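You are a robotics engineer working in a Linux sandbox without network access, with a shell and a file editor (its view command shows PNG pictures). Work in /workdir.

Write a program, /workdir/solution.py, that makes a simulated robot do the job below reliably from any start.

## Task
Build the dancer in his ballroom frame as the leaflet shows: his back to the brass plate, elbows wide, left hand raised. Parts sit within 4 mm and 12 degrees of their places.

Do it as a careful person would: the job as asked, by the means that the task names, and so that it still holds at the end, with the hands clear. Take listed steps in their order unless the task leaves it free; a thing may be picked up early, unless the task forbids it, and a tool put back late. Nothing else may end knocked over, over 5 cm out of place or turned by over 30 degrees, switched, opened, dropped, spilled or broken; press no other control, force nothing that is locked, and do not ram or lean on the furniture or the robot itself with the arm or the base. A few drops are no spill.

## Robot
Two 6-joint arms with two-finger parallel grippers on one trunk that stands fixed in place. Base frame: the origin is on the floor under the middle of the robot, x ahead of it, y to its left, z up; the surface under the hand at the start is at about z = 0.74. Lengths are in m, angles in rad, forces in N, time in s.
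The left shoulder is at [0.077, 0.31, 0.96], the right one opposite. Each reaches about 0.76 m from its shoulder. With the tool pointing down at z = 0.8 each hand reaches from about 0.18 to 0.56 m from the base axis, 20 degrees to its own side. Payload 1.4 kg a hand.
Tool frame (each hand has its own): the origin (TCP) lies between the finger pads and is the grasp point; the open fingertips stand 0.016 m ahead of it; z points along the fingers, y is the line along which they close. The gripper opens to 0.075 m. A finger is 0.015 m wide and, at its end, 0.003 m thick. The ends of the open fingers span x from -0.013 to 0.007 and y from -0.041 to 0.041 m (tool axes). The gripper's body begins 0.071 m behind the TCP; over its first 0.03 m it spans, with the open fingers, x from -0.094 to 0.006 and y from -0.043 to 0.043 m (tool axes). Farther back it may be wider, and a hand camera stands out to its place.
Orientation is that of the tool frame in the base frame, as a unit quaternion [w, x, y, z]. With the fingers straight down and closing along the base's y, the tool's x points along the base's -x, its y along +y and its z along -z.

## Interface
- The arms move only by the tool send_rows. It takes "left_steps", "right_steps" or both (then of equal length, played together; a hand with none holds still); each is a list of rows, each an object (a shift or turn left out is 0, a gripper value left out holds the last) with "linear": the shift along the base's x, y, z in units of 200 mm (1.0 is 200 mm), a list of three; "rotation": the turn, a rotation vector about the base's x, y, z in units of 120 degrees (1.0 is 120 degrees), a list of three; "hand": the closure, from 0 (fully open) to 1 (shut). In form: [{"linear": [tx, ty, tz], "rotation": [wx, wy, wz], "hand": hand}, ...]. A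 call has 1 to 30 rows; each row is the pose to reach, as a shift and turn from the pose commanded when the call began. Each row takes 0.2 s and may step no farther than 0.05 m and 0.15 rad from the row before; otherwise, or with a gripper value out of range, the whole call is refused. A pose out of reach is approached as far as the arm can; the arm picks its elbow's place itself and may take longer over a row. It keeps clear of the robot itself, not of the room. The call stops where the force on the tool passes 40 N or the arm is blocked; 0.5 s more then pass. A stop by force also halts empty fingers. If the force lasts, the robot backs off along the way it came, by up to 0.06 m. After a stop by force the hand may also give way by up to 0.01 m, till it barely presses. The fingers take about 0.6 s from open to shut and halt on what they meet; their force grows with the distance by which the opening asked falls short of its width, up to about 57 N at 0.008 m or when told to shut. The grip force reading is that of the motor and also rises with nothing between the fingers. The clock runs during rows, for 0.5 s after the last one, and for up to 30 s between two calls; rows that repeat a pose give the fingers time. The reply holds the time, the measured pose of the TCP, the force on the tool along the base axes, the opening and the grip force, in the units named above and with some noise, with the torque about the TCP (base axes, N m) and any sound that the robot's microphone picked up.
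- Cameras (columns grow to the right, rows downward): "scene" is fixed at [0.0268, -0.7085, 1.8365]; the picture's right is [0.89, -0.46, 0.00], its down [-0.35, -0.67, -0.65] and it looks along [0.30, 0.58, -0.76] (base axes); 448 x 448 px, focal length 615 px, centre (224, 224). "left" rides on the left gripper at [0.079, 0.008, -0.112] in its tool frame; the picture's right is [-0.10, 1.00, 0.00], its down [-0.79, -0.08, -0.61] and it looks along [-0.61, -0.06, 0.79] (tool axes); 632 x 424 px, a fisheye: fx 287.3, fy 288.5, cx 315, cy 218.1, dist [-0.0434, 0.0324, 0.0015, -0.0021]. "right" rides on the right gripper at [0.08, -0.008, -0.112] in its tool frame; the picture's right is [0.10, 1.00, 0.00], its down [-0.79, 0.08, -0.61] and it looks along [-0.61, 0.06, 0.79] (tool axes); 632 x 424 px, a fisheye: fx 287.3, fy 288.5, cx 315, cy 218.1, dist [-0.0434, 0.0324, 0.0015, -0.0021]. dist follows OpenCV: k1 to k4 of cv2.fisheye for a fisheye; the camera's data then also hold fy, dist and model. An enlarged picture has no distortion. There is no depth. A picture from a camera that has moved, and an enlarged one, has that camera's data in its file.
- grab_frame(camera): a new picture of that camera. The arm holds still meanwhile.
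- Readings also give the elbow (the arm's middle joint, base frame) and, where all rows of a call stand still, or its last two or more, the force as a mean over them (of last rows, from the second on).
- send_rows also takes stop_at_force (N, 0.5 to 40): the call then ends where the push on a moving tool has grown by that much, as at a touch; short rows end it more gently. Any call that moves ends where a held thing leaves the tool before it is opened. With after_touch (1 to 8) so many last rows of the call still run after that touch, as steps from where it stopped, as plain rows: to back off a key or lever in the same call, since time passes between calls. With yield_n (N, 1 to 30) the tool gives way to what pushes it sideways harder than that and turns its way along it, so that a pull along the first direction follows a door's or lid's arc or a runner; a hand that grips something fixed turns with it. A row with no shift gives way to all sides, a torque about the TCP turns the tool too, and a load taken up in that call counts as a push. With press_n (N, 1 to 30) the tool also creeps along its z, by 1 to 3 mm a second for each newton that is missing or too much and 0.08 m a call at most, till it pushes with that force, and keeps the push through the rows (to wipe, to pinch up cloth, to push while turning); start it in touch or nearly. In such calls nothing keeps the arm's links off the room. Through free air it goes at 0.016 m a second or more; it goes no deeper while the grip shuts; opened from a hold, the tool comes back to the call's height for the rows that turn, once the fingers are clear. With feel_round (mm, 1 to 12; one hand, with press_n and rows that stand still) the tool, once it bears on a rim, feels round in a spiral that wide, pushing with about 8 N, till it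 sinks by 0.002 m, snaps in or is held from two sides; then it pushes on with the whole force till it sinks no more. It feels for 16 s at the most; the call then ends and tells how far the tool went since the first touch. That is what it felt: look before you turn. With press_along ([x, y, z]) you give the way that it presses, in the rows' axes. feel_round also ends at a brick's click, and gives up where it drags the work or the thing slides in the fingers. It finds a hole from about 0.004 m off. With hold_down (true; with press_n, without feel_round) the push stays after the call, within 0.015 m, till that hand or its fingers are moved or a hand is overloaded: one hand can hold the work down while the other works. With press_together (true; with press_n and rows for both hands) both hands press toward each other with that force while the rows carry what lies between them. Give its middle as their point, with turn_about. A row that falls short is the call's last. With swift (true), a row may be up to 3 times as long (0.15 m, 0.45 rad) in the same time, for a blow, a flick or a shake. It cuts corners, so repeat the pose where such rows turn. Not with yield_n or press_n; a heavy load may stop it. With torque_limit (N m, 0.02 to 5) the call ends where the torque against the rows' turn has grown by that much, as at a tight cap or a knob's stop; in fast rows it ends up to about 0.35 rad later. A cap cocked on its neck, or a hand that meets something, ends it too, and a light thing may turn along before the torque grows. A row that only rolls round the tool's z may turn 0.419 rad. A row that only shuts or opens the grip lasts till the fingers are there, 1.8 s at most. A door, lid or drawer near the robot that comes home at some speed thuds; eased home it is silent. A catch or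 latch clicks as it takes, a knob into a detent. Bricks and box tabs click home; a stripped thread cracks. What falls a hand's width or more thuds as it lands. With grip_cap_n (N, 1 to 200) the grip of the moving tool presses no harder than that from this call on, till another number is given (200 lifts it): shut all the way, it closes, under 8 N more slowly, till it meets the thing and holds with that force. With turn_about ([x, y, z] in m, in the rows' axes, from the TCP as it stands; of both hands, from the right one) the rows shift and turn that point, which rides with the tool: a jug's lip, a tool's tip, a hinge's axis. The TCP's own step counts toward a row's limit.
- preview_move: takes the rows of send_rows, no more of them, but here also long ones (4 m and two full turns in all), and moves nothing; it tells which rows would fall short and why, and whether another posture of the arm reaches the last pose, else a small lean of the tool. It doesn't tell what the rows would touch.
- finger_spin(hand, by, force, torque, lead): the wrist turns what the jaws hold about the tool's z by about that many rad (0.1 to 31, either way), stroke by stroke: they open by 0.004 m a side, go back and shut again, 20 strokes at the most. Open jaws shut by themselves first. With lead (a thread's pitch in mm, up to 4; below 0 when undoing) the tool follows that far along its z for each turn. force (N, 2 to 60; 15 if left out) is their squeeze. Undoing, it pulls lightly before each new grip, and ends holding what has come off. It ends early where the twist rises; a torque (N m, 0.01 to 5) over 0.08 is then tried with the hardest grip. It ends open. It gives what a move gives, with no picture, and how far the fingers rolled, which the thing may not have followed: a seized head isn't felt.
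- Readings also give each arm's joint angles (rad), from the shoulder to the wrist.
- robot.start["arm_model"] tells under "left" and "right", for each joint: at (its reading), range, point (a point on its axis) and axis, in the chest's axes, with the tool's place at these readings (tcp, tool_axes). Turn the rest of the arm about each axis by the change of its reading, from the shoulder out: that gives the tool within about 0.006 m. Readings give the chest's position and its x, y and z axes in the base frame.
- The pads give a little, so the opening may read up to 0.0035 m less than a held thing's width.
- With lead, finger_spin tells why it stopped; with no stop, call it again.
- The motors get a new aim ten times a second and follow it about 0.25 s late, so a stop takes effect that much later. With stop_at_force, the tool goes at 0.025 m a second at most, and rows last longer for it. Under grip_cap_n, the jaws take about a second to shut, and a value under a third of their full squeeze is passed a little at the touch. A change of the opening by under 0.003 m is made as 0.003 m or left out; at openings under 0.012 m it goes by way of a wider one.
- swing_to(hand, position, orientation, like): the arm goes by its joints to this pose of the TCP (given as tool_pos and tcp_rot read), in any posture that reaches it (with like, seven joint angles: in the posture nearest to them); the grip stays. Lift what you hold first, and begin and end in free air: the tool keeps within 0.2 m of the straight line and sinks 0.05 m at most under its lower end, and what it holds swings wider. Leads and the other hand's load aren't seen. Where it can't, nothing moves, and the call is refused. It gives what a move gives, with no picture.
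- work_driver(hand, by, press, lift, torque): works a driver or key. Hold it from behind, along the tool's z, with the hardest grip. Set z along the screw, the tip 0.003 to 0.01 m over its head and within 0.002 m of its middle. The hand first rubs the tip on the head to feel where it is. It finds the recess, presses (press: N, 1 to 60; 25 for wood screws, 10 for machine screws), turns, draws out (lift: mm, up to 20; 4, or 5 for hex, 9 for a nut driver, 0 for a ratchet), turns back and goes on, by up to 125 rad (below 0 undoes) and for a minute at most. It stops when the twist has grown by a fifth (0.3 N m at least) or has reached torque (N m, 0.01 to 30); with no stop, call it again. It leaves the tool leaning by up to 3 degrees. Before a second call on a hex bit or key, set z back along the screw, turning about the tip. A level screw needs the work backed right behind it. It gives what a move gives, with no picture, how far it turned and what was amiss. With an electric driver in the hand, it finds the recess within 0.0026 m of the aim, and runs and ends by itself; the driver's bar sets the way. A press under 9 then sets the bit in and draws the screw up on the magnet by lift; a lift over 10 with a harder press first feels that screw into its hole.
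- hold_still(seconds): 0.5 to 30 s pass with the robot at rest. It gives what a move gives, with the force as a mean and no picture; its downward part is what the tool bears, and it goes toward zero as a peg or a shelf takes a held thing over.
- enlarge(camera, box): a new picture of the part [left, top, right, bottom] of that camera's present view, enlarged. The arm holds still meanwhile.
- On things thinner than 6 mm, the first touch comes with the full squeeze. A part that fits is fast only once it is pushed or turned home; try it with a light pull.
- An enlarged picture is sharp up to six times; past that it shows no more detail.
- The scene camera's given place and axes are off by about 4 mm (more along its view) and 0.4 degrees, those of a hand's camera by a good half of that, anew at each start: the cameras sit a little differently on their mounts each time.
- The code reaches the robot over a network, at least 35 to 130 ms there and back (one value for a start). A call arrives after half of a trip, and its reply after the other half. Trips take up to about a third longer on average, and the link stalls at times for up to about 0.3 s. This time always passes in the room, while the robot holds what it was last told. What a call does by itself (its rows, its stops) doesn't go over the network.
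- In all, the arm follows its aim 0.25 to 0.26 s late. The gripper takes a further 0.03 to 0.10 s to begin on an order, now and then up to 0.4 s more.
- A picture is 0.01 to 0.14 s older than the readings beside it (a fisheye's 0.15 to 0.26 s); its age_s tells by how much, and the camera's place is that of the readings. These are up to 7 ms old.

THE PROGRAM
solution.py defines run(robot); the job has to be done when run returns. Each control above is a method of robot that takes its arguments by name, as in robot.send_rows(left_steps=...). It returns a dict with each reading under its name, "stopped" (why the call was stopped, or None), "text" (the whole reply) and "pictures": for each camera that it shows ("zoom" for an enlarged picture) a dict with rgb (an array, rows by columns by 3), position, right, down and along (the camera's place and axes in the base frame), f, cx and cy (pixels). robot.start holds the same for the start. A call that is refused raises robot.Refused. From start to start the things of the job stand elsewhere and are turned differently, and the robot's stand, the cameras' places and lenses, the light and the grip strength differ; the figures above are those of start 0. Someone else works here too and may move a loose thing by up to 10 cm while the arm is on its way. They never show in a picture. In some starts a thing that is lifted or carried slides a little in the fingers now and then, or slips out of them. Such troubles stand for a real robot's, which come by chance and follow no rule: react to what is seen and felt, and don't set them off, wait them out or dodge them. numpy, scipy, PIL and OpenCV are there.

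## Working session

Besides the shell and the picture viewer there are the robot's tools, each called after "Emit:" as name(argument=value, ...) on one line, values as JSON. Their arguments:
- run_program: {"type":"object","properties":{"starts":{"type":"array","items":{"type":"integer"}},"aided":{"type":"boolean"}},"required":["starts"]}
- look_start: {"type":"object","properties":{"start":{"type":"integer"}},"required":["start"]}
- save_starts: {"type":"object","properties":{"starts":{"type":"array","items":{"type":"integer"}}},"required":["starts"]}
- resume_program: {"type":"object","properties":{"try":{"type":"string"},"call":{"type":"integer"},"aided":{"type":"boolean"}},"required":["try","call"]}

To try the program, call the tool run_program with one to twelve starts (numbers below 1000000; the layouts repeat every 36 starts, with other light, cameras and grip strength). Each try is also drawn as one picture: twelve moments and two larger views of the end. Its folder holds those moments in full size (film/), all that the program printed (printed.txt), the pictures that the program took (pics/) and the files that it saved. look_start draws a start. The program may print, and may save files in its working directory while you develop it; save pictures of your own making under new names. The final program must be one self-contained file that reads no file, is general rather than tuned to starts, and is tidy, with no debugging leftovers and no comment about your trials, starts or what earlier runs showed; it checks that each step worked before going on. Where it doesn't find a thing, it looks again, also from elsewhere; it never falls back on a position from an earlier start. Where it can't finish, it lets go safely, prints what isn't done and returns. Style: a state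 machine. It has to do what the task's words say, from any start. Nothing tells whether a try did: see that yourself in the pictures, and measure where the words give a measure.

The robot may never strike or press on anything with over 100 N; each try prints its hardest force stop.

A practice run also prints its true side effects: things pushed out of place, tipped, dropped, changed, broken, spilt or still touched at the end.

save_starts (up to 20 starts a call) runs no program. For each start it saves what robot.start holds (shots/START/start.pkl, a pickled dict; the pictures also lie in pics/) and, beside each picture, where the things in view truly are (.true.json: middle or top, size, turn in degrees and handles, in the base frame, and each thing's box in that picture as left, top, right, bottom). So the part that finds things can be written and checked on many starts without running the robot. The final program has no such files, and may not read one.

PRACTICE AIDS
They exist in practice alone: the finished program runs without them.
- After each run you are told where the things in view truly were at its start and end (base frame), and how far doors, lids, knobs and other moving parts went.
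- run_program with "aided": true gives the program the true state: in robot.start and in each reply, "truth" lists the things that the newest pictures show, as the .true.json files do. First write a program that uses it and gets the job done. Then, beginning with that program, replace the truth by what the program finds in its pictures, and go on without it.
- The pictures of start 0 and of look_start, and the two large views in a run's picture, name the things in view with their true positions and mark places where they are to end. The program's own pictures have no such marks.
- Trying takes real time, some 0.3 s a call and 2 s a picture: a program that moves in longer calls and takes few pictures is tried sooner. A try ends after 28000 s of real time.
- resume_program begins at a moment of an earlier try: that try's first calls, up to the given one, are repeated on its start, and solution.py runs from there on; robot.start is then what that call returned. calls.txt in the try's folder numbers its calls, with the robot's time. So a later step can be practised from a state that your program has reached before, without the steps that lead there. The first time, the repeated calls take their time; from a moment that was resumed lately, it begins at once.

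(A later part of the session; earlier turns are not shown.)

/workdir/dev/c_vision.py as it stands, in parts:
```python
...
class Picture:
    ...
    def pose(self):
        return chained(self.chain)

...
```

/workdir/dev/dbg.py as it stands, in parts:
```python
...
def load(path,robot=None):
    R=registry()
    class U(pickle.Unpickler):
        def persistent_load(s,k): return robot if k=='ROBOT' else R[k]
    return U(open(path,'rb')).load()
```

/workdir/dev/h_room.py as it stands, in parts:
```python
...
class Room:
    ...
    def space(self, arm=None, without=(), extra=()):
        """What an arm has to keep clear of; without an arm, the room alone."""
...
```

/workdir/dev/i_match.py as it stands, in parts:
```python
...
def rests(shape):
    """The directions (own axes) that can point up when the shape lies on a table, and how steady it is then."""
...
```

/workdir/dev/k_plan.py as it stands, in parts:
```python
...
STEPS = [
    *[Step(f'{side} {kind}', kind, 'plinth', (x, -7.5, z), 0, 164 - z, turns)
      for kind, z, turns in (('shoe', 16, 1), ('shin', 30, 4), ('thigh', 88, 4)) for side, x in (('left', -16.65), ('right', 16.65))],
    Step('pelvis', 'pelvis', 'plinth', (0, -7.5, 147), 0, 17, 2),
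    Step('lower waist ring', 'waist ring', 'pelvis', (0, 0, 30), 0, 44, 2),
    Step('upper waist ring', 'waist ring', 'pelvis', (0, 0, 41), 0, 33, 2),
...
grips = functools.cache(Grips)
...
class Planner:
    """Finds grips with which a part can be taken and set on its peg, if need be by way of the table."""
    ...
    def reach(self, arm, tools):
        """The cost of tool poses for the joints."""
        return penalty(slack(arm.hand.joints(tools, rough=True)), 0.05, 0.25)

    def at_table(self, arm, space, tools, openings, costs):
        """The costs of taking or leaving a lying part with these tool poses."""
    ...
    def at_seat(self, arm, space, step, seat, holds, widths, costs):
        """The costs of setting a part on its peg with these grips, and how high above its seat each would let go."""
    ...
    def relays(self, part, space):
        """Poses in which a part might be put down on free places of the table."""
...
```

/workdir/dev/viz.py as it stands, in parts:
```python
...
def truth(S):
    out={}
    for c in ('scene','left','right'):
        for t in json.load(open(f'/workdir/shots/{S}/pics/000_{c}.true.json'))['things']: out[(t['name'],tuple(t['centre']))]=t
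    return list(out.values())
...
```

```bash
cd /workdir/dev; cat k_plan.py t5.py t1.py; cat ../solution.py; ls ../runs ../runs/014_start0 ../start0/pics ../pics | head -120
```

```text
from j_find import *


# ---------------------------------------------------------------- the leaflet's steps

class Step:
    """One part goes down on a peg. Its seat (mm, degrees) is given in the axes of the thing that bears the peg."""

    def __init__(self, name, kind, bearer, seat, yaw, peg_length, turns=1):
        self.name, self.kind, self.bearer, self.length = name, kind, bearer, peg_length * MM
        self.seat = pose(about(2, yaw * DEG), np.multiply(seat, MM))
        self.seats = self.seat @ pose(about(2, np.arange(turns) * 2 * np.pi / turns))
        if kind == 'waist ring':
            self.seats = np.concatenate([self.seats, self.seats @ pose(about(0, np.pi), 11 * MM * EZ)])


STEPS = [
    *[Step(f'{side} {kind}', kind, 'plinth', (x, -7.5, z), 0, 164 - z, turns)
      for kind, z, turns in (('shoe', 16, 1), ('shin', 30, 4), ('thigh', 88, 4)) for side, x in (('left', -16.65), ('right', 16.65))],
    Step('pelvis', 'pelvis', 'plinth', (0, -7.5, 147), 0, 17, 2),
    Step('lower waist ring', 'waist ring', 'pelvis', (0, 0, 30), 0, 44, 2),
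    Step('upper waist ring', 'waist ring', 'pelvis', (0, 0, 41), 0, 33, 2),
    Step('chest', 'chest', 'pelvis', (0, 0, 52), 0, 22),
    Step('left scapula', 'left scapula', 'chest', (-30.7, 0, 42), 0, 23.9),
    Step('right scapula', 'right scapula', 'chest', (30.7, 0, 42), 0, 23.9),
    Step('left upper arm', 'upper arm', 'chest', (-30.7, 0, 49.8), 165, 16.1),
    Step('right upper arm', 'upper arm', 'chest', (30.7, 0, 49.8), 15, 16.1),
    Step('raised forearm', 'raised forearm', 'left upper arm', (55.5, 0, 8.9), 0, 8.4),
    Step('level forearm', 'level forearm', 'right upper arm', (55.5, 0, 8.9), 90, 8.4),
    Step('raised hand', 'raised hand', 'raised forearm', (11.4, 0, 50), 0, 8.9),
    Step('level hand', 'level hand', 'level forearm', (47.45, 0, 0), 0, 8.4),
    Step('neck ring', 'neck ring', 'chest', (0, 0, 67.8), 0, 26, 4),
    Step('head', 'head', 'chest', (0, 0, 78.9), 0, 14.9),
]


# ---------------------------------------------------------------- grips

def around(axis=EZ):
    return ring(oval(1, 1), 0)[:12] @ frame(axis, EX).T


# Where each part may be pinched: a point (mm), the lines along which the fingers close, and a cost.
PINCHES = {
    'shoe': [((0, 3, 6.5), [EX], 0), ((0, 14, 6), [EX], 0.1), ((0, 12.85, 5), [EY], 1.5), ((0, 8, 7), [EZ], 1)],
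    'shin': [((0, 0, 33), around(), 0.1), ((0, 0, 44), around(), 0)],
    'thigh': [((0, 0, 34), around(), 0.2), ((0, 0, 46), around(), 0)],
    'pelvis': [((0, 0, 15), [EY], 0), ((0, 0, 13), [EX], 0.8), ((0, 0, 48), [EX, EY], 0.2), ((0, 0, 62), [EX, EY], 0.4)],
    'waist ring': [((0, 0, 5.5), [EY], 0), ((0, 0, 5.5), [EX], 0.5), ((14, 0, 5.5), [EZ], 0.5), ((-14, 0, 5.5), [EZ], 0.5)],
    'chest': [((0, 0, 29), [EY], 0), ((0, 0, 50), [EY], 0.5), ((0, 0, 80), [EX, EY], 0.3), ((0, 0, 86), [EX, EY], 0.4),
              ((30.7, 0, 57), about(2, 15 * DEG).T[:2], 1.5), ((-30.7, 0, 57), about(2, -15 * DEG).T[:2], 1.5)],
    'upper arm': [((0, 0, 9), [EY], 0.3), ((17, 0, 9), [EY], 0), ((25, 0, 9), [EY], 0.1), ((22, 0, 9), [EZ], 0.3)],
    'raised forearm': [((1.5, 0, 12), around(), 0.3), ((4.2, 0, 24), around((1, 0, 4)), 0), ((7.5, 0, 37), around((1, 0, 3.5)), 0.3)],
    'level forearm': [((0, 0, 4.5), [EY], 0.3), ((21, 0, 1), [EY], 0), ((28, 0, 1), [EY], 0.2), ((24, 0, 0), [EZ], 0.3)],
    'raised hand': [((0, 0, 7), [EX], 0.1), ((0, 0, 20), [EX], 0.3), ((0, 0, 27), [EY], 0.6)],
    'level hand': [((0, 0, 4.5), [EY], 0), ((20, 0, 1.6), [EY], 0.1), ((32, 0, 1.6), [EZ], 1.2), ((0, 0, 4.5), [EZ], 0.5)],
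    'neck ring': [((0, 0, 5.5), around(), 0), ((0, 0, 5.5), [EZ], 1)],
    'head': [((0, 0, 25), [EX], 0), ((0, -0.6, 27), around()[1:], 0.6)],
}
for _side, _kind in ((-1, 'left scapula'), (1, 'right scapula')):
    PINCHES[_kind] = [((0, -14, 3.9), [EX], 0), ((0, -2, 3.9), [EX], 0), ((0, -8, 3.9), [EY], 0.1), ((0, -12, 3.9), [EZ], 0.5),
                      ((-15 * _side, -24.4, -14), [EY], 0.8), ((-17 * _side, -24.4, 1), [EY], 0.8)]
# Where on the pads (tool axes, mm) the pinched point may lie, and a cost.
PADS = [((0, 0, 3), 0), ((0, 0, 8), 0.15), ((0, 0, 11.5), 0.5), ((3.5, 0, 11), 0.7), ((-3.5, 0, 11), 0.7)]


class Grips:
    """All the ways to hold a kind of part: the tool's poses in the part's axes, widths, openings and costs."""

    def __init__(self, kind):
        shape, found = SHAPES[kind], []
        points = shape.skin(1.2 * MM)[0]
        for centre, lines, cost in PINCHES[kind]:
            for line in lines:
                offsets = points - np.multiply(centre, MM)
                along = offsets @ line
                near = along[np.linalg.norm(offsets - along[:, None] * line, axis=1) < 3.5 * MM]
                near = near[np.abs(near) < 32 * MM] if np.abs(near).min() > 4.5 * MM else near[np.abs(near) < 5 * MM]
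                middle = np.multiply(centre, MM) + line * (near.max() + near.min()) / 2
                across = frame(line, EZ if abs(line[2]) < 0.9 else EX)[:, [1, 2, 0]] @ about(1, np.arange(24) * 15 * DEG)
                rotations = np.concatenate([across, across @ about(2, np.pi)])
                for pad, more in PADS[:3] if len(lines) > 2 and kind != 'neck ring' else PADS:
                    found += [(T, np.ptp(near), cost + more) for T in pose(rotations, middle - rotations @ pad * MM)]
        poses, widths, costs = map(np.array, zip(*found))
        alone = Space([(shape, np.eye(4))])
        keep = np.minimum(alone.hand_clear(poses, widths + 5 * MM, 3 * MM), 3 * MM) > 0.5 * MM
        self.poses, self.widths, self.costs = poses[keep], widths[keep], costs[keep]
        self.openings = np.minimum(self.widths + 13 * MM, WIDEST)


grips = functools.cache(Grips)


def resting(kind):
    """The rotations in which a part may be put down, to be taken anew."""
    ups = {'left scapula': [(0, 0, -1), (0.7, 0, 0.7), (0, 1, 0)], 'right scapula': [(0, 0, -1), (-0.7, 0, 0.7), (0, 1, 0)],
           'level hand': [(0.25, 0, 1), (0, 1, 0), (0, -1, 0)], 'raised hand': [EZ, EX, -EX], 'chest': [EZ, EY, -EY],
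           'waist ring': [EZ, -EZ], 'shoe': [EZ]}.get(kind, [EZ])
    steady = rests(SHAPES[kind])
    return np.swapaxes(frame(steady[(np.array(ups) @ steady.T).argmax(1)], [0.8, 0.5, 0.33]), 1, 2)


# ---------------------------------------------------------------- planning how a part gets to its seat

HOVER, BACK_OFF, RELAY_COST = 12 * MM, 40 * MM, 4.0


def backed(tools, distance):
    return shifted(tools, -distance * tools[..., :3, 2])


def penalty(margin, least, enough):
    """A cost that rises as a margin shrinks, and is endless below the least."""
    return np.where(margin > least, 2 * ((enough - margin) / (enough - least)).clip(0) ** 2, np.inf)


class Plan:
    """The first move of a part: which arm takes it how, and where it goes (to a seat, or down to be taken anew)."""

    def __init__(self, cost, part, arm, grip, goal, release=None):
        self.cost, self.part, self.arm, self.grip, self.goal, self.release = cost, part, arm, grip, goal, release
        table = grips(part.kind)
        self.hold, self.width, self.opening = table.poses[grip], table.widths[grip], table.openings[grip]


class Planner:
    """Finds grips with which a part can be taken and set on its peg, if need be by way of the table."""

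    def __init__(self, room):
        self.room = room

    def reach(self, arm, tools):
        """The cost of tool poses for the joints."""
        return penalty(slack(arm.hand.joints(tools, rough=True)), 0.05, 0.25)

    def at_table(self, arm, space, tools, openings, costs):
        """The costs of taking or leaving a lying part with these tool poses."""
        ways = [tools, backed(tools, BACK_OFF / 2), backed(tools, BACK_OFF), shifted(tools, 25 * MM * EZ)]
        costs = costs + np.max([self.reach(arm, way) for way in ways], 0)
        clear = np.full(len(tools), FAR)
        for way in ways:
            k = np.flatnonzero(np.isfinite(costs) & (clear > 1 * MM))
            if len(k):
                clear[k] = np.min([clear[k], space.hand_clear(way[k], openings[k], 8 * MM), space.arm_clear(arm.side, way[k])], 0)
        return costs + penalty(clear, 1.5 * MM, 7 * MM)

    def at_seat(self, arm, space, step, seat, holds, widths, costs):
        """The costs of setting a part on its peg with these grips, and how high above its seat each would let go."""
        def tools_at(height, k):
            return shifted(seat, height * EZ) @ holds[k]

        everything = np.arange(len(holds))
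        costs = costs + np.max([self.reach(arm, tools_at(step.length + h, everything)) for h in (0, HOVER, HOVER + 0.02)], 0)
        alive = np.flatnonzero(np.isfinite(costs))
        clear, best, release = np.full(len(holds), 8 * MM), np.full(len(holds), np.inf), np.zeros(len(holds))
        least = max(step.length - 9 * MM, 1.5 * MM)
        heights = np.linspace(least, 1.5 * MM, int(least / (12 * MM)) + 2)
        for height in [step.length + HOVER, step.length, *heights]:
            if not len(alive):
                break
            tools = tools_at(height, alive)
            clear[alive] = np.min([clear[alive], space.hand_clear(tools, widths[alive], 8 * MM), space.arm_clear(arm.side, tools)], 0)
            keep = (clear[alive] > 1 * MM) & np.isfinite(self.reach(arm, tools))
            alive, tools = alive[keep], tools[keep]
            if height <= least and len(alive):
                free = np.min([clear[alive]] + [space.hand_clear(backed(tools, d), widths[alive] + 7 * MM, 8 * MM)
                                                for d in (0, 0.012, 0.025, BACK_OFF)], 0)
                cost = penalty(free, 1 * MM, 6 * MM) + self.reach(arm, backed(tools, BACK_OFF)) + height / 0.025 + (height / 0.04) ** 2
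                better = cost < best[alive]
                best[alive[better]], release[alive[better]] = cost[better], height
        return costs + best, release

    def relays(self, part, space):
        """Poses in which a part might be put down on free places of the table."""
        room, shape = self.room, part.shape
        spots = flat_poses(room.table.T, np.arange(-0.12, 0.25, 0.015), np.arange(-0.45, 0.46, 0.015))[:, :3, 3]
        spots[:, 2] = space.ground(spots)
        points = space.bundles.reshape(-1, 3)
        points = points[(points[:, 2] > TABLE_HEIGHT + MAT_HEIGHT + 0.5 * MM) & (points[:, 2] < 1.1)]
        low = points[:, 2] < TABLE_HEIGHT + 0.05
        free = np.min([cKDTree(points[low, :2]).query(spots[:, :2])[0], cKDTree(points[~low, :2]).query(spots[:, :2])[0] - 0.035,
                       np.abs(space.off_mats(spots)) + 0.012], 0) - shape.radius
        chosen = []
        for want in ((0.3, 0.02), (0.4, 0.0), (0.33, -0.14), (0.4, 0.2), (0.38, 0.36), (0.3, 0.3)):
            merit = np.minimum(free, 0.05) - 0.25 * np.linalg.norm(spots[:, :2] - want, axis=1)
            merit[free < 0.015] = -np.inf
            if np.isfinite(merit.max()):
                chosen.append(merit.argmax())
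                free[np.linalg.norm(spots - spots[chosen[-1]], axis=1) < 0.03] = 0
        rotations = (about(2, np.arange(12) * 30 * DEG) @ resting(part.kind)[:, None]).reshape(-1, 3, 3)
        offsets = -rotations @ shape.middle
        offsets[:, 2] = -(rotations[:, 2] @ shape.hull.T).min(1)
        return pose(rotations, spots[chosen][:, None] + offsets).reshape(-1, 4, 4)

    def plan(self, part, step, bearer, avoid=()):
        """The cheapest plan for a part, or None. avoid: arms and grips that didn't work."""
        room, table = self.room, grips(part.kind)
        space = room.space(without=[part])
        seats = bearer.pose @ step.seats
        taking = np.array([self.at_table(arm, space, part.pose @ table.poses, table.openings, table.costs) for arm in room.arms])
        for side, hold in avoid:
            shift, angle = gap(table.poses, hold)
            taking[side] += 3 * ((shift < 12 * MM) & (angle < 25 * DEG))

        def seating(wanted):
            found = np.array([[self.at_seat(arm, space, step, seat, table.poses, table.widths, np.where(mask, 0, np.inf))
                               for seat in seats] for arm, mask in zip(room.arms, wanted)])
            return found[:, :, 0].min(1), found[:, :, 0].argmin(1), found[:, :, 1]

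        direct, which, release = seating(taking < taking.min() + RELAY_COST)
        side, grip = np.unravel_index((taking + direct).argmin(), direct.shape)
        plan = Plan(taking[side, grip] + direct[side, grip], part, room.arms[side], grip, which[side, grip],
                    release[side, which[side, grip], grip])
        if plan.cost > taking.min() + RELAY_COST + 1:
            relay = self.by_table(part, space, taking, seating(np.ones_like(taking, bool))[0])
            plan = relay if relay and relay.cost < plan.cost else plan
        return plan if np.isfinite(plan.cost) else None

    def by_table(self, part, space, taking, direct):
        """The cheapest plan that puts the part down first."""
        room, table = self.room, grips(part.kind)
        places = self.relays(part, space)
        if not len(places):
            return None
        costs = np.full((2, len(places), len(table.poses)), np.inf, np.float32)
        for p, place in enumerate(places):
            tools = place @ table.poses
            k = np.flatnonzero(tools[:, 2, 2] < -0.3)
            k = k[apply(tools[k], PALM.hull)[..., 2].min(1) > space.ground(place[:3, 3]) + 5 * MM]
            for side, arm in enumerate(room.arms):
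                costs[side, p, k] = self.reach(arm, tools[k]) + table.costs[k] / 2
        checked = set()
        for _ in range(60):
            onward, chain = direct, []
            for _ in range(3):
                lying = (costs + onward[:, None]).min((0, 2)) + RELAY_COST
                chain.append((onward, lying))
                onward = np.minimum(direct, (costs + lying[:, None]).min(1))
            total = taking + (costs + lying[:, None]).min(1)
            if not np.isfinite(total.min()):
                return None
            side, grip = first = np.unravel_index(total.argmin(), total.shape)
            visited = []
            for onward, lying in chain[::-1]:
                if visited and direct[side, grip] <= (costs[side, :, grip] + lying).min():
                    break
                visited.append((costs[side, :, grip] + lying).argmin())
                side, grip = np.unravel_index((costs[:, visited[-1]] + onward).argmin(), onward.shape)
            if checked.issuperset(visited):
                plan = Plan(total.min(), part, room.arms[first[0]], first[1], places[visited[0]])
                plan.hops = len(visited)
                return plan
            for p in set(visited) - checked:
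                checked.add(p)
                for side, arm in enumerate(room.arms):
                    costs[side, p] = self.at_table(arm, space, places[p] @ table.poses, table.openings,
                                                   np.where(np.isfinite(costs[side, p]), table.costs / 2, np.inf))
        return None
import os
os.environ['OMP_NUM_THREADS']=os.environ['OPENBLAS_NUM_THREADS']='1'
from sv import *
from k_plan import *
def lean(T): return np.degrees(np.arccos(-T[2,2]))
for S in map(int,sys.argv[1:]):
    F=dbg.load(f'/workdir/runs/014_start{S}/room.pkl');R=F.room;P=Planner(R);built={'plinth':R.plinth};loose=list(R.parts);n=0;T0=time.time()
    print('start',S,R.plinth.pose[:2,3])
    for step in STEPS:
        o='';t=time.time();part=None
        for hop in range(5):
            plans=[P.plan(p,step,built[step.bearer]) for p in ([part] if part else loose) if p.kind==step.kind];plans=[p for p in plans if p]
            if not plans:
                o+=' NONE';part=part or [p for p in loose if p.kind==step.kind][0];break
            pl=min(plans,key=lambda p:p.cost);part=pl.part;n+=1
            o+=f' [{pl.arm.side[0]} c{pl.cost:.1f} w{pl.width*1000:.0f} lean{lean(part.pose@pl.hold):.0f}'
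            if pl.release is None: part.put(pl.goal,R.table);o+=f'>{lean(part.pose@pl.hold):.0f} at{part.middle[:2]}]'
            else: o+=f'>{lean(built[step.bearer].pose@step.seats[pl.goal]@pl.hold):.0f} rel{pl.release*1000:.0f}]';break
        part.put(built[step.bearer].pose@step.seat,R.plinth);built[step.name]=part;loose.remove(part)
        print(f'  {step.name:17s}{time.time()-t:3.0f}s',o,flush=True)
    print('transfers',n,'time',time.time()-T0)
import os
os.environ['OMP_NUM_THREADS']=os.environ['OPENBLAS_NUM_THREADS']='1'
from sv import *
from j_find import *
LEFT=['shoe','waist ring','pelvis','left scapula','upper arm','raised forearm','raised hand','neck ring','shin','thigh']
RIGHT=['shoe','waist ring','chest','right scapula','upper arm','level forearm','level hand','head','shin','thigh']
for S in map(int,sys.argv[1:]):
    F=dbg.load(f'/workdir/runs/014_start{S}/survey.pkl');R=F.room;R.unknown=[];t=time.time()
    print(S,[len(s) for s in F.store],'plinth',R.plinth.pose[:3,3]*1000,'leaflet',R.leaflet.T[:3,3]*1000,round(time.time()-t))
    for pics,kinds,lo,hi in ((F.store[0],LEFT,(-.185,0),(.28,.52)),(F.store[1],RIGHT,(-.185,-.52),(.28,0))):
        F.search(pics,kinds,lo,hi)
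    tp=[({'toy shoe':'shoe','pelvis block':'pelvis','chest block':'chest'}.get(t['name'],t['name']),np.array(t['centre'])) for t in truth(S)];ims=[];lab=[];o=[]
    for p in R.parts:
        m=p.match;d=min([np.linalg.norm(c-p.middle) for k,c in tp if k==p.kind]+[-.001 if p.kind in('shin','thigh','head') else 9])
        o.append(f'{p.kind[:14]} {m.score:.0f} s{m.share:.2f} h{m.hover*1000:.0f} d{d*1000:.0f} t{np.degrees(np.arccos(p.pose[2,2].clip(-1,1))):.0f}')
        ims.append(draw(m.pictures[0],[(p.shape,p.chain)],crop=apply(p.pose,p.shape.hull),count=120));lab.append(p.kind)
        del p.match
    print(' | '.join(o))
    print(len(R.parts),round(time.time()-t));sheet(ims,f'/workdir/pics/f{S}.png',7,270,lab);del F.store;dbg.dump(F,f'/workdir/runs/014_start{S}/room.pkl')
import os
os.environ['OMP_NUM_THREADS']=os.environ['OPENBLAS_NUM_THREADS']='1'
import sys;sys.path.insert(0,'/workdir/dev')
from j_find import *
import dbg
np.set_printoptions(precision=2,suppress=True,linewidth=170)
def run(robot):
    sys.stdout=open('log.txt','w',1)
    robot=dbg.Spy(robot);R=Room(robot);F=Finder(R)
    ts=F.take_stock
    def take(arm,e):
        b=arm.tool.copy();p=ts(arm,e)
        print(robot.stamp(),arm.side,'corr',twist(inverse(b)@arm.tool)*1000,'local',arm.hand.errors[17:23]*1000);return p
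    F.take_stock=take
    F.survey();del F.take_stock
    print(robot.stamp(),[len(s) for s in F.store])
    for a in R.arms: print(a.hand.errors*1000,a.grey)
    dbg.dump(F,'survey.pkl')
../pics:
f0.png
f1.png
f11.png
f17.png
f3.png
f6.png
hands.png
scenes.png
t.png

../runs:
002_start1
003_start0
004_start0
005_start0
005_start11
005_start12
005_start17
006_start12
007_start0
007_start3
008_start0
009_start0
010_start1
011_start1
012_start0
012_start1
012_start11
012_start12
012_start15
012_start17
012_start2
012_start3
012_start6
013_start1
014_start0
014_start1
014_start11
014_start17
014_start3
014_start6

../runs/014_start0:
calls.txt
film
film.png
log.txt
pics
printed.txt
room.pkl
solution.py
survey.pkl

../start0/pics:
000_left.json
000_left.png
000_right.json
000_right.png
000_scene.json
000_scene.png
```

View /workdir/start0/pics/000_scene.png

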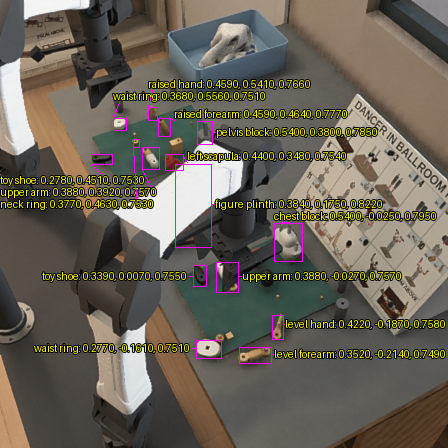

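View /workdir/pics/f17.png

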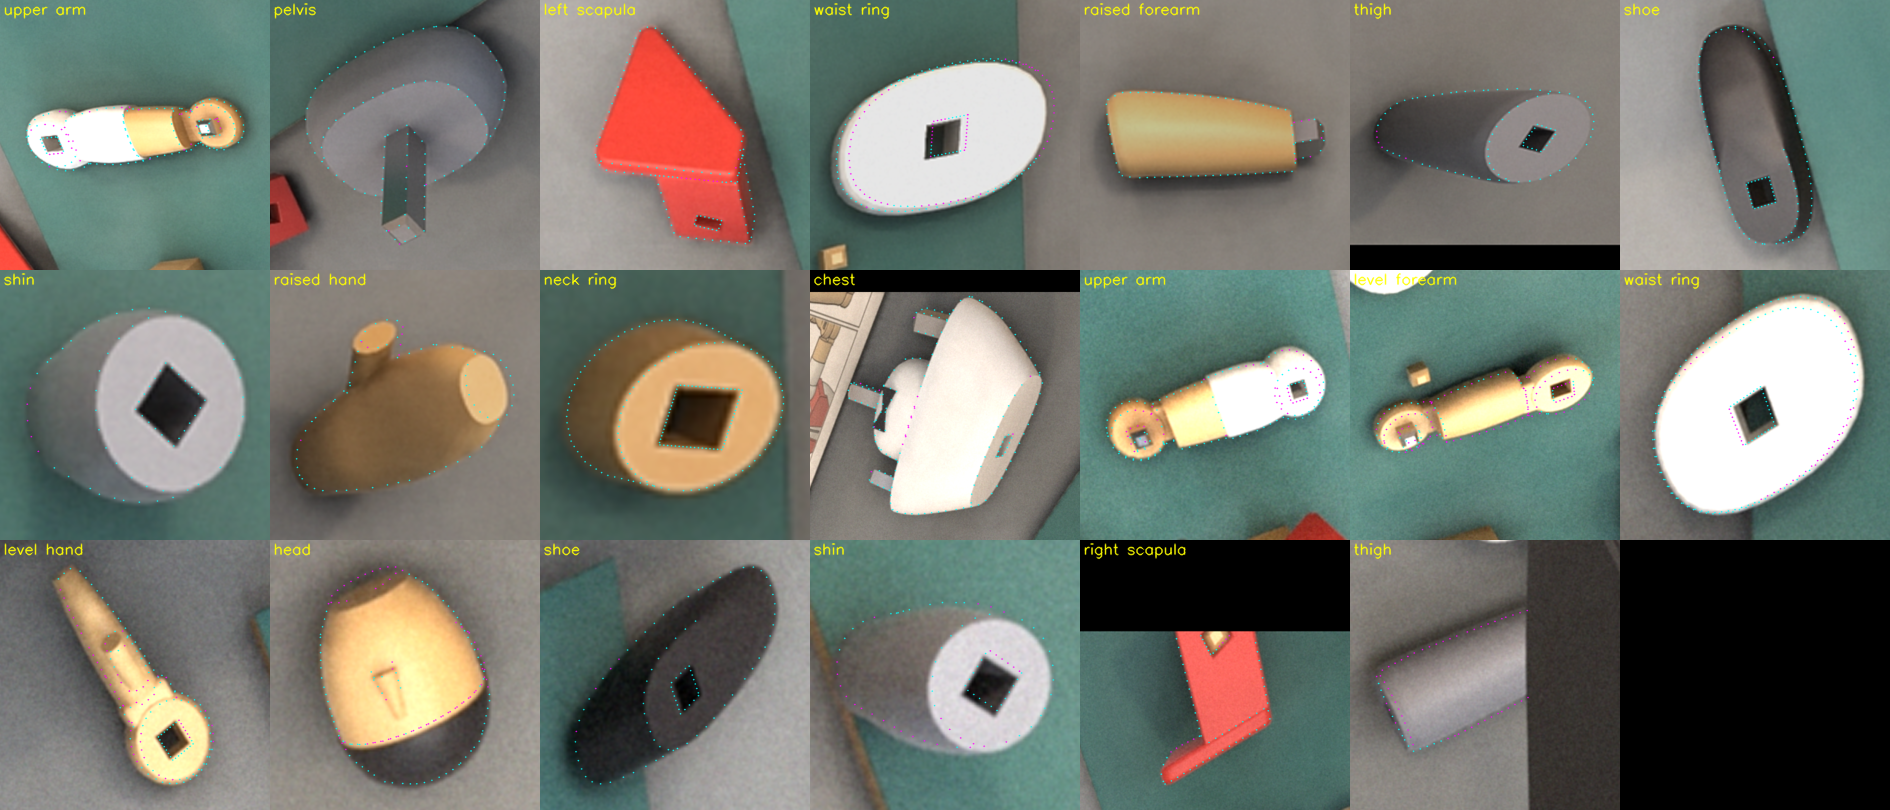

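```bash
cd /workdir/dev; cat sv.py sheet.py; cat ../runs/014_start0/printed.txt | head -30; head -c 1500 ../runs/014_start0/calls.txt; ls ../runs/006_start12/pics | head -50
```

```text
from viz import *
from h_room import *
import dbg,sys,collections
CEN={0: [0.43, 0.18], 1: [0.33, 0.13], 2: [0.43, 0.18], 3: [0.33, 0.18], 4: [0.48, 0.18], 5: [0.43, 0.18], 6: [0.33, 0.13], 7: [0.43, 0.08], 8: [0.43, 0.18], 9: [0.43, 0.08], 10: [0.38, 0.08], 11: [0.48, 0.18], 12: [0.43, 0.18], 13: [0.48, 0.13], 14: [0.48, 0.13], 15: [0.38, 0.18], 16: [0.48, 0.18], 17: [0.33, 0.18]}
def survey(S):
    R,store=dbg.load(f'/workdir/runs/012_start{S}/survey.pkl');sp=R.space();R.unknown=[]
    x,y=grid(np.arange(-.18,.18,.008),np.arange(-.55,.55,.008));G=apply(R.table.T,np.stack([x,y,0*x],1));G=G[sp.ground(G,.01)<.741];V={'left':[],'right':[]}
    store[0]=(store[0][0],'left',None);store[1]=(store[1][0],'right',None)
    for p,h,j in store:
        p.grey=np.zeros(3,np.float32)
        if j is None:
            uv=p.project(G);ok=p.contains(uv);ok[ok]=~p.hidden(G[ok],[(BEAM,np.eye(4))]);V[h]+=list(p.sample(uv[ok][None],1)[0])
    for arm in R.arms: arm.grey=np.median(V[arm.side],0)
    for p,h,j in store: p.grey=R.arms[h=='right'].grey
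    return R,store
def true_parts(S,R):
    out=[]
    for t in truth(S):
        k={'toy shoe':'shoe','pelvis block':'pelvis','chest block':'chest','figure plinth':'plinth'}.get(t['name'],t['name'])
        c=np.array(t['centre']);c[:2]+=R.table.T[:2,3]-CEN[S];out.append((k,c,t['yaw'],t['tilt']))
    return out
ALL=(0,1,2,3,6,11,12,15,17)
import pickle,sys,cv2,numpy as np
def sheet(ims,out,cols=4,size=470,labels=None):
    rows=(len(ims)+cols-1)//cols;S=np.zeros((rows*size,cols*size,3),np.uint8)
    for i,im in enumerate(ims):
        k=size/max(im.shape[:2]);im=cv2.resize(im,None,fx=k,fy=k,interpolation=cv2.INTER_AREA if k<1 else cv2.INTER_CUBIC)[:size,:size].copy()
        if labels: cv2.putText(im,str(labels[i]),(3,14),0,0.5,(255,255,0),1,cv2.LINE_AA)
        S[i//cols*size:i//cols*size+im.shape[0],i%cols*size:i%cols*size+im.shape[1]]=im
    cv2.imwrite(out,S[...,::-1])
if __name__=='__main__':
    P=pickle.load(open(sys.argv[1],'rb'))['pics'];I=[i for i,p in enumerate(P) if 'full' not in p['tag']]
    sheet([P[i]['rgb'] for i in I],sys.argv[2],6,320,[f"{i} {P[i]['tag']}" for i in I])
1 3.7 s send_rows
2 5.6 s send_rows
3 6.0 s grab_frame
4 6.6 s enlarge
5 6.7 s enlarge
6 6.9 s enlarge
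7 7.0 s enlarge
8 7.1 s enlarge
9 9.0 s send_rows
10 9.4 s grab_frame
11 10.0 s enlarge
12 10.1 s enlarge
13 10.2 s enlarge
14 10.3 s enlarge
15 13.6 s send_rows
16 14.0 s grab_frame
17 14.7 s enlarge
18 14.8 s enlarge
19 14.9 s enlarge
20 17.6 s send_rows
21 18.0 s grab_frame
22 18.2 s enlarge
23 18.4 s enlarge
24 18.5 s enlarge
25 22.2 s send_rows
26 22.7 s grab_frame
27 22.9 s enlarge
28 23.0 s enlarge
29 23.1 s enlarge
30 25.1 s send_rows
31 25.5 s grab_frame
32 25.8 s enlarge
33 25.9 s enlarge
34 29.1 s send_rows
35 29.5 s grab_frame
36 29.7 s enlarge
37 29.9 s enlarge
38 32.1 s send_rows
39 32.6 s grab_frame
40 32.8 s enlarge
41 36.0 s send_rows
42 36.4 s grab_frame
43 38.9 s send_rows
44 39.3 s grab_frame
45 39.6 s enlarge
46 41.9 s send_rows
47 42.4 s grab_frame
48 42.6 s enlarge
49 45.6 s send_rows
50 46.1 s grab_frame
51 49.4 s send_rows
52 49.9 s grab_frame
53 54.1 s send_rows
54 54.6 s grab_frame
55 54.9 s enlarge
56 59.9 s send_rows
57 62.4 s send_rows
58 62.8 s grab_frame
59 63.1 s enlarge
60 63.2 s enlarge
61 63.3 s enlarge
62 63.4 s enlarge
63 65.9 s send_rows
64 66.4 s grab_frame
65 66.6 s enlarge
66 66.7 s enlarge
67 69.3 s send_rows
68 69.7 s grab_frame
69 69.9 s enlarge
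70 70.0 s enlarge
71 70.1 s enlarge
72 70.2 s enlarge
73 73.3 s send_rows
74 73.8 s grab_frame
75 74.0 s enlarge
76 74.1 s enlarge
77 77.6 s send_rows
78 78.0 s grab_frame
79 78.3 s enlarg000_left.json
000_left.png
000_right.json
000_right.png
000_scene.json
000_scene.png
002_right.json
002_right.png
003_zoom.json
003_zoom.png
004_zoom.json
004_zoom.png
005_zoom.json
005_zoom.png
006_zoom.json
006_zoom.png
007_zoom.json
007_zoom.png
008_zoom.json
008_zoom.png
009_zoom.json
009_zoom.png
010_zoom.json
010_zoom.png
011_zoom.json
011_zoom.png
012_zoom.json
012_zoom.png
013_zoom.json
013_zoom.png
014_zoom.json
014_zoom.png
018_right.json
018_right.png
019_zoom.json
019_zoom.png
021_right.json
021_right.png
022_zoom.json
022_zoom.png
024_right.json
024_right.png
025_zoom.json
025_zoom.png
027_right.json
027_right.png
028_zoom.json
028_zoom.png
031_right.json
031_right.png
```

```bash
cd /workdir/dev; cat > t2.py <<'E'
import os
os.environ['OMP_NUM_THREADS']=os.environ['OPENBLAS_NUM_THREADS']='1'
from sv import *
from k_plan import *
def setup(S,name):
    F=dbg.load(f'/workdir/runs/014_start{S}/room.pkl');R=F.room;P=Planner(R);built={'plinth':R.plinth};loose=list(R.parts)
    for step in STEPS:
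        c=[p for p in loose if p.kind==step.kind]
        if step.name==name: return R,P,built,step,c
        part=c[0];part.put(built[step.bearer].pose@step.seat,R.plinth);built[step.name]=part;loose.remove(part)
if __name__=='__main__':
  for S,name in ((0,'left upper arm'),(17,'chest'),(17,'left scapula'),(17,'right upper arm'),(17,'head')):
    R,P,built,step,c=setup(S,name);print(S,name,'plinth',R.plinth.pose[:2,3],np.degrees(np.arctan2(R.plinth.pose[1,0],R.plinth.pose[0,0])))
    for part in c:
        tb=grips(part.kind);sp=R.space(without=[part])
        print('  part',part.middle,'up(own)',part.pose[2,:3],len(tb.poses))
        for arm in R.arms:
            tk=P.at_table(arm,sp,part.pose@tb.poses,tb.openings,tb.costs)
            rc=P.reach(arm,part.pose@tb.poses)
            se=np.min([P.at_seat(arm,sp,step,s,tb.poses,tb.widths,0*tb.costs)[0] for s in built[step.bearer].pose@step.seats],0)
            print('    ',arm.side,'reach',np.isfinite(rc).sum(),'take',np.isfinite(tk).sum(),tk.min().round(1),'seat',np.isfinite(se).sum(),se.min().round(1),'both',np.isfinite(se+tk).sum(),'places',len(P.relays(part,sp)))
E
python t2.py
```

```text
0 left upper arm plinth [0.38 0.17] -105.89579894950501
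  part [0.39 0.39 0.76] up(own) [ 0.01 -0.    1.  ] 955
     left reach 251 take 87 0.2 seat 16 0.1 both 0 places 72
     right reach 0 take 0 inf seat 16 1.4 both 0 places 72
  part [ 0.39 -0.03  0.76] up(own) [ 0.   -0.01  1.  ] 955
     left reach 96 take 20 0.5 seat 16 0.1 both 0 places 72
     right reach 110 take 50 0.5 seat 16 1.4 both 0 places 72
17 chest plinth [0.46 0.18] 52.575720596960664
  part [ 0.57 -0.01  0.76] up(own) [ 0.01  0.98 -0.21] 1135
     left reach 102 take 0 inf seat 135 0.1 both 0 places 216
     right reach 103 take 0 inf seat 89 0.1 both 0 places 216
17 left scapula plinth [0.46 0.18] 52.575720596960664
  part [0.36 0.32 0.74] up(own) [ 0.   -0.69  0.72] 737
     left reach 154 take 2 0.9 seat 1 2.4 both 0 places 216
     right reach 54 take 0 inf seat 21 0.4 both 0 places 216
17 right upper arm plinth [0.46 0.18] 52.575720596960664
  part [ 0.3  -0.03  0.76] up(own) [-0.  0.  1.] 955
     left reach 108 take 56 0.4 seat 21 0.1 both 0 places 72
     right reach 114 take 60 0.4 seat 4 1.7 both 0 places 72
17 head plinth [0.46 0.18] 52.575720596960664
  part [ 0.52 -0.13  0.75] up(own) [-0.    0.96  0.28] 1714
     left reach 162 take 3 2.6 seat 111 0.1 both 0 places 72
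     right reach 138 take 19 0.2 seat 23 0.1 both 0 places 72
```

```bash
cd /workdir/dev; cat > t3.py <<'E'
from sv import *
from k_plan import *
rows=collections.defaultdict(list)
for S in range(18):
    for t in truth(S):
        rows[t['name']].append(f"{S}:({t['centre'][0]:.2f},{t['centre'][1]:.2f})t{t['tilt']:.0f}"+(f"y{t['yaw']:.0f}" if t['name'] in('chest block','figure plinth') else ''))
for k in ('chest block','pelvis block','figure plinth'): print(k,' '.join(rows[k]))
for k in rows:
    print(k,sorted(int(r.split('t')[1].split('y')[0]) for r in rows[k]))
for k,s in SHAPES.items():
    r=rests(s);print(k,len(r),np.round(r[:9],1).tolist())
E
python t3.py
```

```text
chest block 0:(0.54,-0.03)t0y-90 1:(0.53,-0.09)t81y-107 2:(0.56,-0.03)t0y99 3:(0.44,-0.01)t0y-88 4:(0.59,-0.03)t0y-90 5:(0.53,-0.01)t0y-112 6:(0.42,-0.06)t0y-67 7:(0.54,-0.12)t0y-90 8:(0.54,-0.03)t0y-90 9:(0.56,-0.11)t0y21 10:(0.50,-0.12)t0y110 11:(0.60,-0.04)t0y38 12:(0.54,-0.03)t0y-90 13:(0.59,-0.07)t0y-90 14:(0.59,-0.07)t0y-90 15:(0.60,-0.05)t85y-97 16:(0.64,-0.02)t14y166 17:(0.56,-0.01)t102y95
pelvis block 0:(0.54,0.38)t0 1:(0.42,0.29)t0 2:(0.53,0.36)t0 3:(0.49,0.38)t15 4:(0.58,0.36)t0 5:(0.54,0.38)t0 6:(0.47,0.41)t0 7:(0.54,0.27)t0 8:(0.54,0.35)t0 9:(0.55,0.26)t0 10:(0.54,0.30)t16 11:(0.64,0.42)t21 12:(0.56,0.36)t0 13:(0.59,0.34)t0 14:(0.61,0.30)t0 15:(0.48,0.39)t0 16:(0.62,0.37)t0 17:(0.42,0.31)t19
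figure plinth 0:(0.38,0.17)t0y-106 1:(0.33,0.10)t0y-121 2:(0.41,0.16)t0y-91 3:(0.34,0.18)t0y-12 4:(0.49,0.17)t0y-151 5:(0.37,0.18)t0y84 6:(0.28,0.12)t0y-20 7:(0.46,0.08)t0y-81 8:(0.37,0.22)t0y-5 9:(0.40,0.08)t0y153 10:(0.34,0.07)t0y48 11:(0.48,0.17)t0y-156 12:(0.41,0.20)t0y119 13:(0.41,0.14)t0y2 14:(0.47,0.13)t0y2 15:(0.39,0.16)t0y32 16:(0.45,0.18)t0y-90 17:(0.35,0.14)t0y50
figure plinth [0, 0, 0, 0, 0, 0, 0, 0, 0, 0, 0, 0, 0, 0, 0, 0, 0, 0]
toy shoe [0, 0, 0, 0, 0, 0, 0, 0, 0, 0, 0, 0, 0, 0, 0, 0, 0, 0, 0, 0, 0, 0, 0, 0, 14, 14, 14, 15, 16, 16, 19, 26, 27, 32, 37, 37]
pelvis block [0, 0, 0, 0, 0, 0, 0, 0, 0, 0, 0, 0, 0, 0, 15, 16, 19, 21]
chest block [0, 0, 0, 0, 0, 0, 0, 0, 0, 0, 0, 0, 0, 0, 14, 81, 85, 102]
waist ring [0, 0, 0, 0, 0, 0, 0, 0, 0, 0, 0, 0, 0, 0, 0, 0, 0, 0, 0, 0, 0, 0, 0, 0, 0, 0, 0, 0, 0, 0, 0, 13, 14, 17, 23, 24]
left scapula [0, 0, 0, 0, 0, 0, 44, 44, 45, 45, 45, 45, 45, 45, 45, 45, 45, 45]
right scapula [0, 0, 0, 0, 0, 0, 0, 0, 0, 0, 44, 45, 45, 45, 46, 90, 90, 180]
upper arm [0, 0, 0, 0, 0, 0, 0, 0, 0, 0, 0, 0, 0, 0, 0, 0, 0, 0, 0, 0, 0, 0, 0, 0, 0, 0, 0, 0, 0, 0, 0, 0, 0, 0, 0, 12]
raised forearm [0, 0, 0, 0, 0, 0, 0, 0, 0, 0, 0, 0, 0, 0, 0, 0, 0, 80]
level forearm [0, 0, 0, 0, 0, 0, 0, 0, 0, 0, 0, 0, 0, 0, 0, 15, 62, 90]
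raised hand [0, 0, 0, 0, 0, 0, 0, 0, 0, 0, 0, 0, 0, 0, 0, 0, 0, 0]
level hand [1, 2, 15, 15, 15, 15, 15, 15, 15, 15, 15, 15, 15, 24, 38, 38, 46, 90]
neck ring [0, 0, 0, 0, 0, 0, 0, 0, 0, 0, 0, 0, 0, 0, 0, 0, 0, 43]
shoe 12 [[-0.0, 0.0, 1.0], [0.0, -0.0, -1.0], [-1.0, 0.0, -0.1], [-1.0, -0.0, -0.3], [1.0, 0.0, -0.1], [-0.7, -0.2, -0.7], [1.0, -0.0, -0.3], [-0.9, -0.1, -0.5], [0.7, -0.2, -0.7]]
shin 22 [[-0.9, -0.5, 0.1], [-1.0, -0.2, 0.1], [-0.7, -0.7, 0.1], [-1.0, 0.2, 0.1], [-0.5, -0.9, 0.1], [-0.9, 0.5, 0.1], [-0.2, -1.0, 0.1], [-0.7, 0.7, 0.1], [0.2, -1.0, 0.1]]
thigh 22 [[-0.9, -0.5, 0.1], [-1.0, -0.2, 0.1], [-0.7, -0.7, 0.1], [-1.0, 0.2, 0.1], [-0.5, -0.9, 0.1], [-0.9, 0.5, 0.1], [-0.2, -1.0, 0.1], [-0.7, 0.7, 0.1], [0.2, -1.0, 0.1]]
pelvis 12 [[0.0, -0.0, 1.0], [0.0, -1.0, -0.1], [0.0, 1.0, -0.1], [0.0, -0.9, 0.5], [0.8, -0.4, -0.4], [0.8, 0.4, -0.4], [0.9, -0.1, -0.4], [-0.8, 0.4, -0.4], [-0.9, -0.1, -0.4]]
waist ring 13 [[-0.0, 0.0, 1.0], [0.0, -0.0, -1.0], [-0.1, -1.0, -0.0], [-0.1, 1.0, -0.0], [0.0, -0.9, 0.4], [0.0, 0.9, 0.4], [-0.0, 0.9, -0.4], [0.9, -0.4, 0.0], [0.9, 0.4, 0.0]]
chest 7 [[0.0, -1.0, -0.0], [0.1, 1.0, 0.0], [0.0, 0.0, 1.0], [0.9, -0.1, 0.4], [-0.9, -0.1, 0.4], [0.9, -0.1, -0.3], [-0.9, -0.1, -0.3]]
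left scapula 12 [[-0.0, -0.0, -1.0], [0.7, -0.1, 0.7], [0.0, 1.0, -0.0], [0.9, -0.0, 0.4], [1.0, -0.0, 0.0], [-0.9, -0.4, 0.1], [0.4, -0.5, 0.8], [-0.9, -0.4, -0.2], [0.0, -0.7, 0.7]]
right scapula 10 [[0.0, -0.0, -1.0], [-0.7, -0.1, 0.7], [0.0, 1.0, -0.0], [-0.9, -0.0, 0.4], [-1.0, -0.0, 0.0], [0.9, -0.4, 0.1], [-0.4, -0.5, 0.8], [0.7, -0.3, -0.6], [0.0, -0.7, 0.7]]
upper arm 12 [[0.0, -0.0, 1.0], [0.0, -0.0, -1.0], [-0.0, -1.0, -0.1], [-0.0, 1.0, -0.1], [-0.0, -0.9, -0.4], [-0.1, -0.4, -0.9], [-0.1, -0.7, -0.7], [-0.1, 0.4, -0.9], [-0.0, 0.9, -0.4]]
raised forearm 21 [[-0.9, -0.4, 0.2], [-0.7, -0.7, 0.1], [-1.0, -0.2, 0.2], [-1.0, 0.2, 0.2], [-0.5, -0.9, 0.1], [-0.9, 0.4, 0.2], [-0.2, -1.0, -0.0], [-0.7, 0.7, 0.1], [0.2, -1.0, -0.1]]
level forearm 16 [[0.0, -0.0, 1.0], [-0.0, -0.0, -1.0], [-0.1, -0.9, -0.5], [-0.1, 0.9, -0.5], [-0.0, -1.0, -0.0], [0.1, -0.9, 0.4], [0.0, 1.0, 0.0], [-0.1, -0.7, -0.7], [0.1, 0.9, 0.4]]
raised hand 15 [[1.0, 0.1, -0.2], [-1.0, 0.1, -0.2], [0.9, -0.3, -0.1], [-0.9, -0.3, -0.1], [-0.8, -0.6, -0.0], [0.3, -1.0, 0.1], [-0.3, -1.0, 0.1], [0.4, 0.8, 0.4], [-0.2, 0.9, 0.4]]
level hand 22 [[-0.2, -1.0, 0.0], [-0.2, 1.0, -0.0], [-0.2, -1.0, 0.2], [-0.2, 1.0, 0.2], [-0.2, -1.0, -0.2], [-0.2, 1.0, -0.2], [-0.1, -0.8, 0.6], [-0.1, 0.8, 0.6], [0.1, -0.6, 0.8]]
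neck ring 22 [[-0.0, -0.0, 1.0], [0.0, 0.0, -1.0], [-0.9, -0.5, -0.1], [-0.7, -0.7, -0.1], [-1.0, -0.2, -0.1], [-0.5, -0.9, -0.1], [-1.0, 0.2, -0.1], [-0.2, -1.0, -0.1], [-0.9, 0.5, -0.1]]
head 50 [[-1.0, -0.1, 0.1], [-0.9, -0.4, 0.1], [1.0, -0.1, 0.1], [-1.0, 0.1, 0.2], [0.9, -0.4, 0.1], [-0.8, -0.7, 0.1], [0.8, -0.7, 0.1], [-0.9, 0.4, 0.4], [1.0, 0.2, 0.1]]
```

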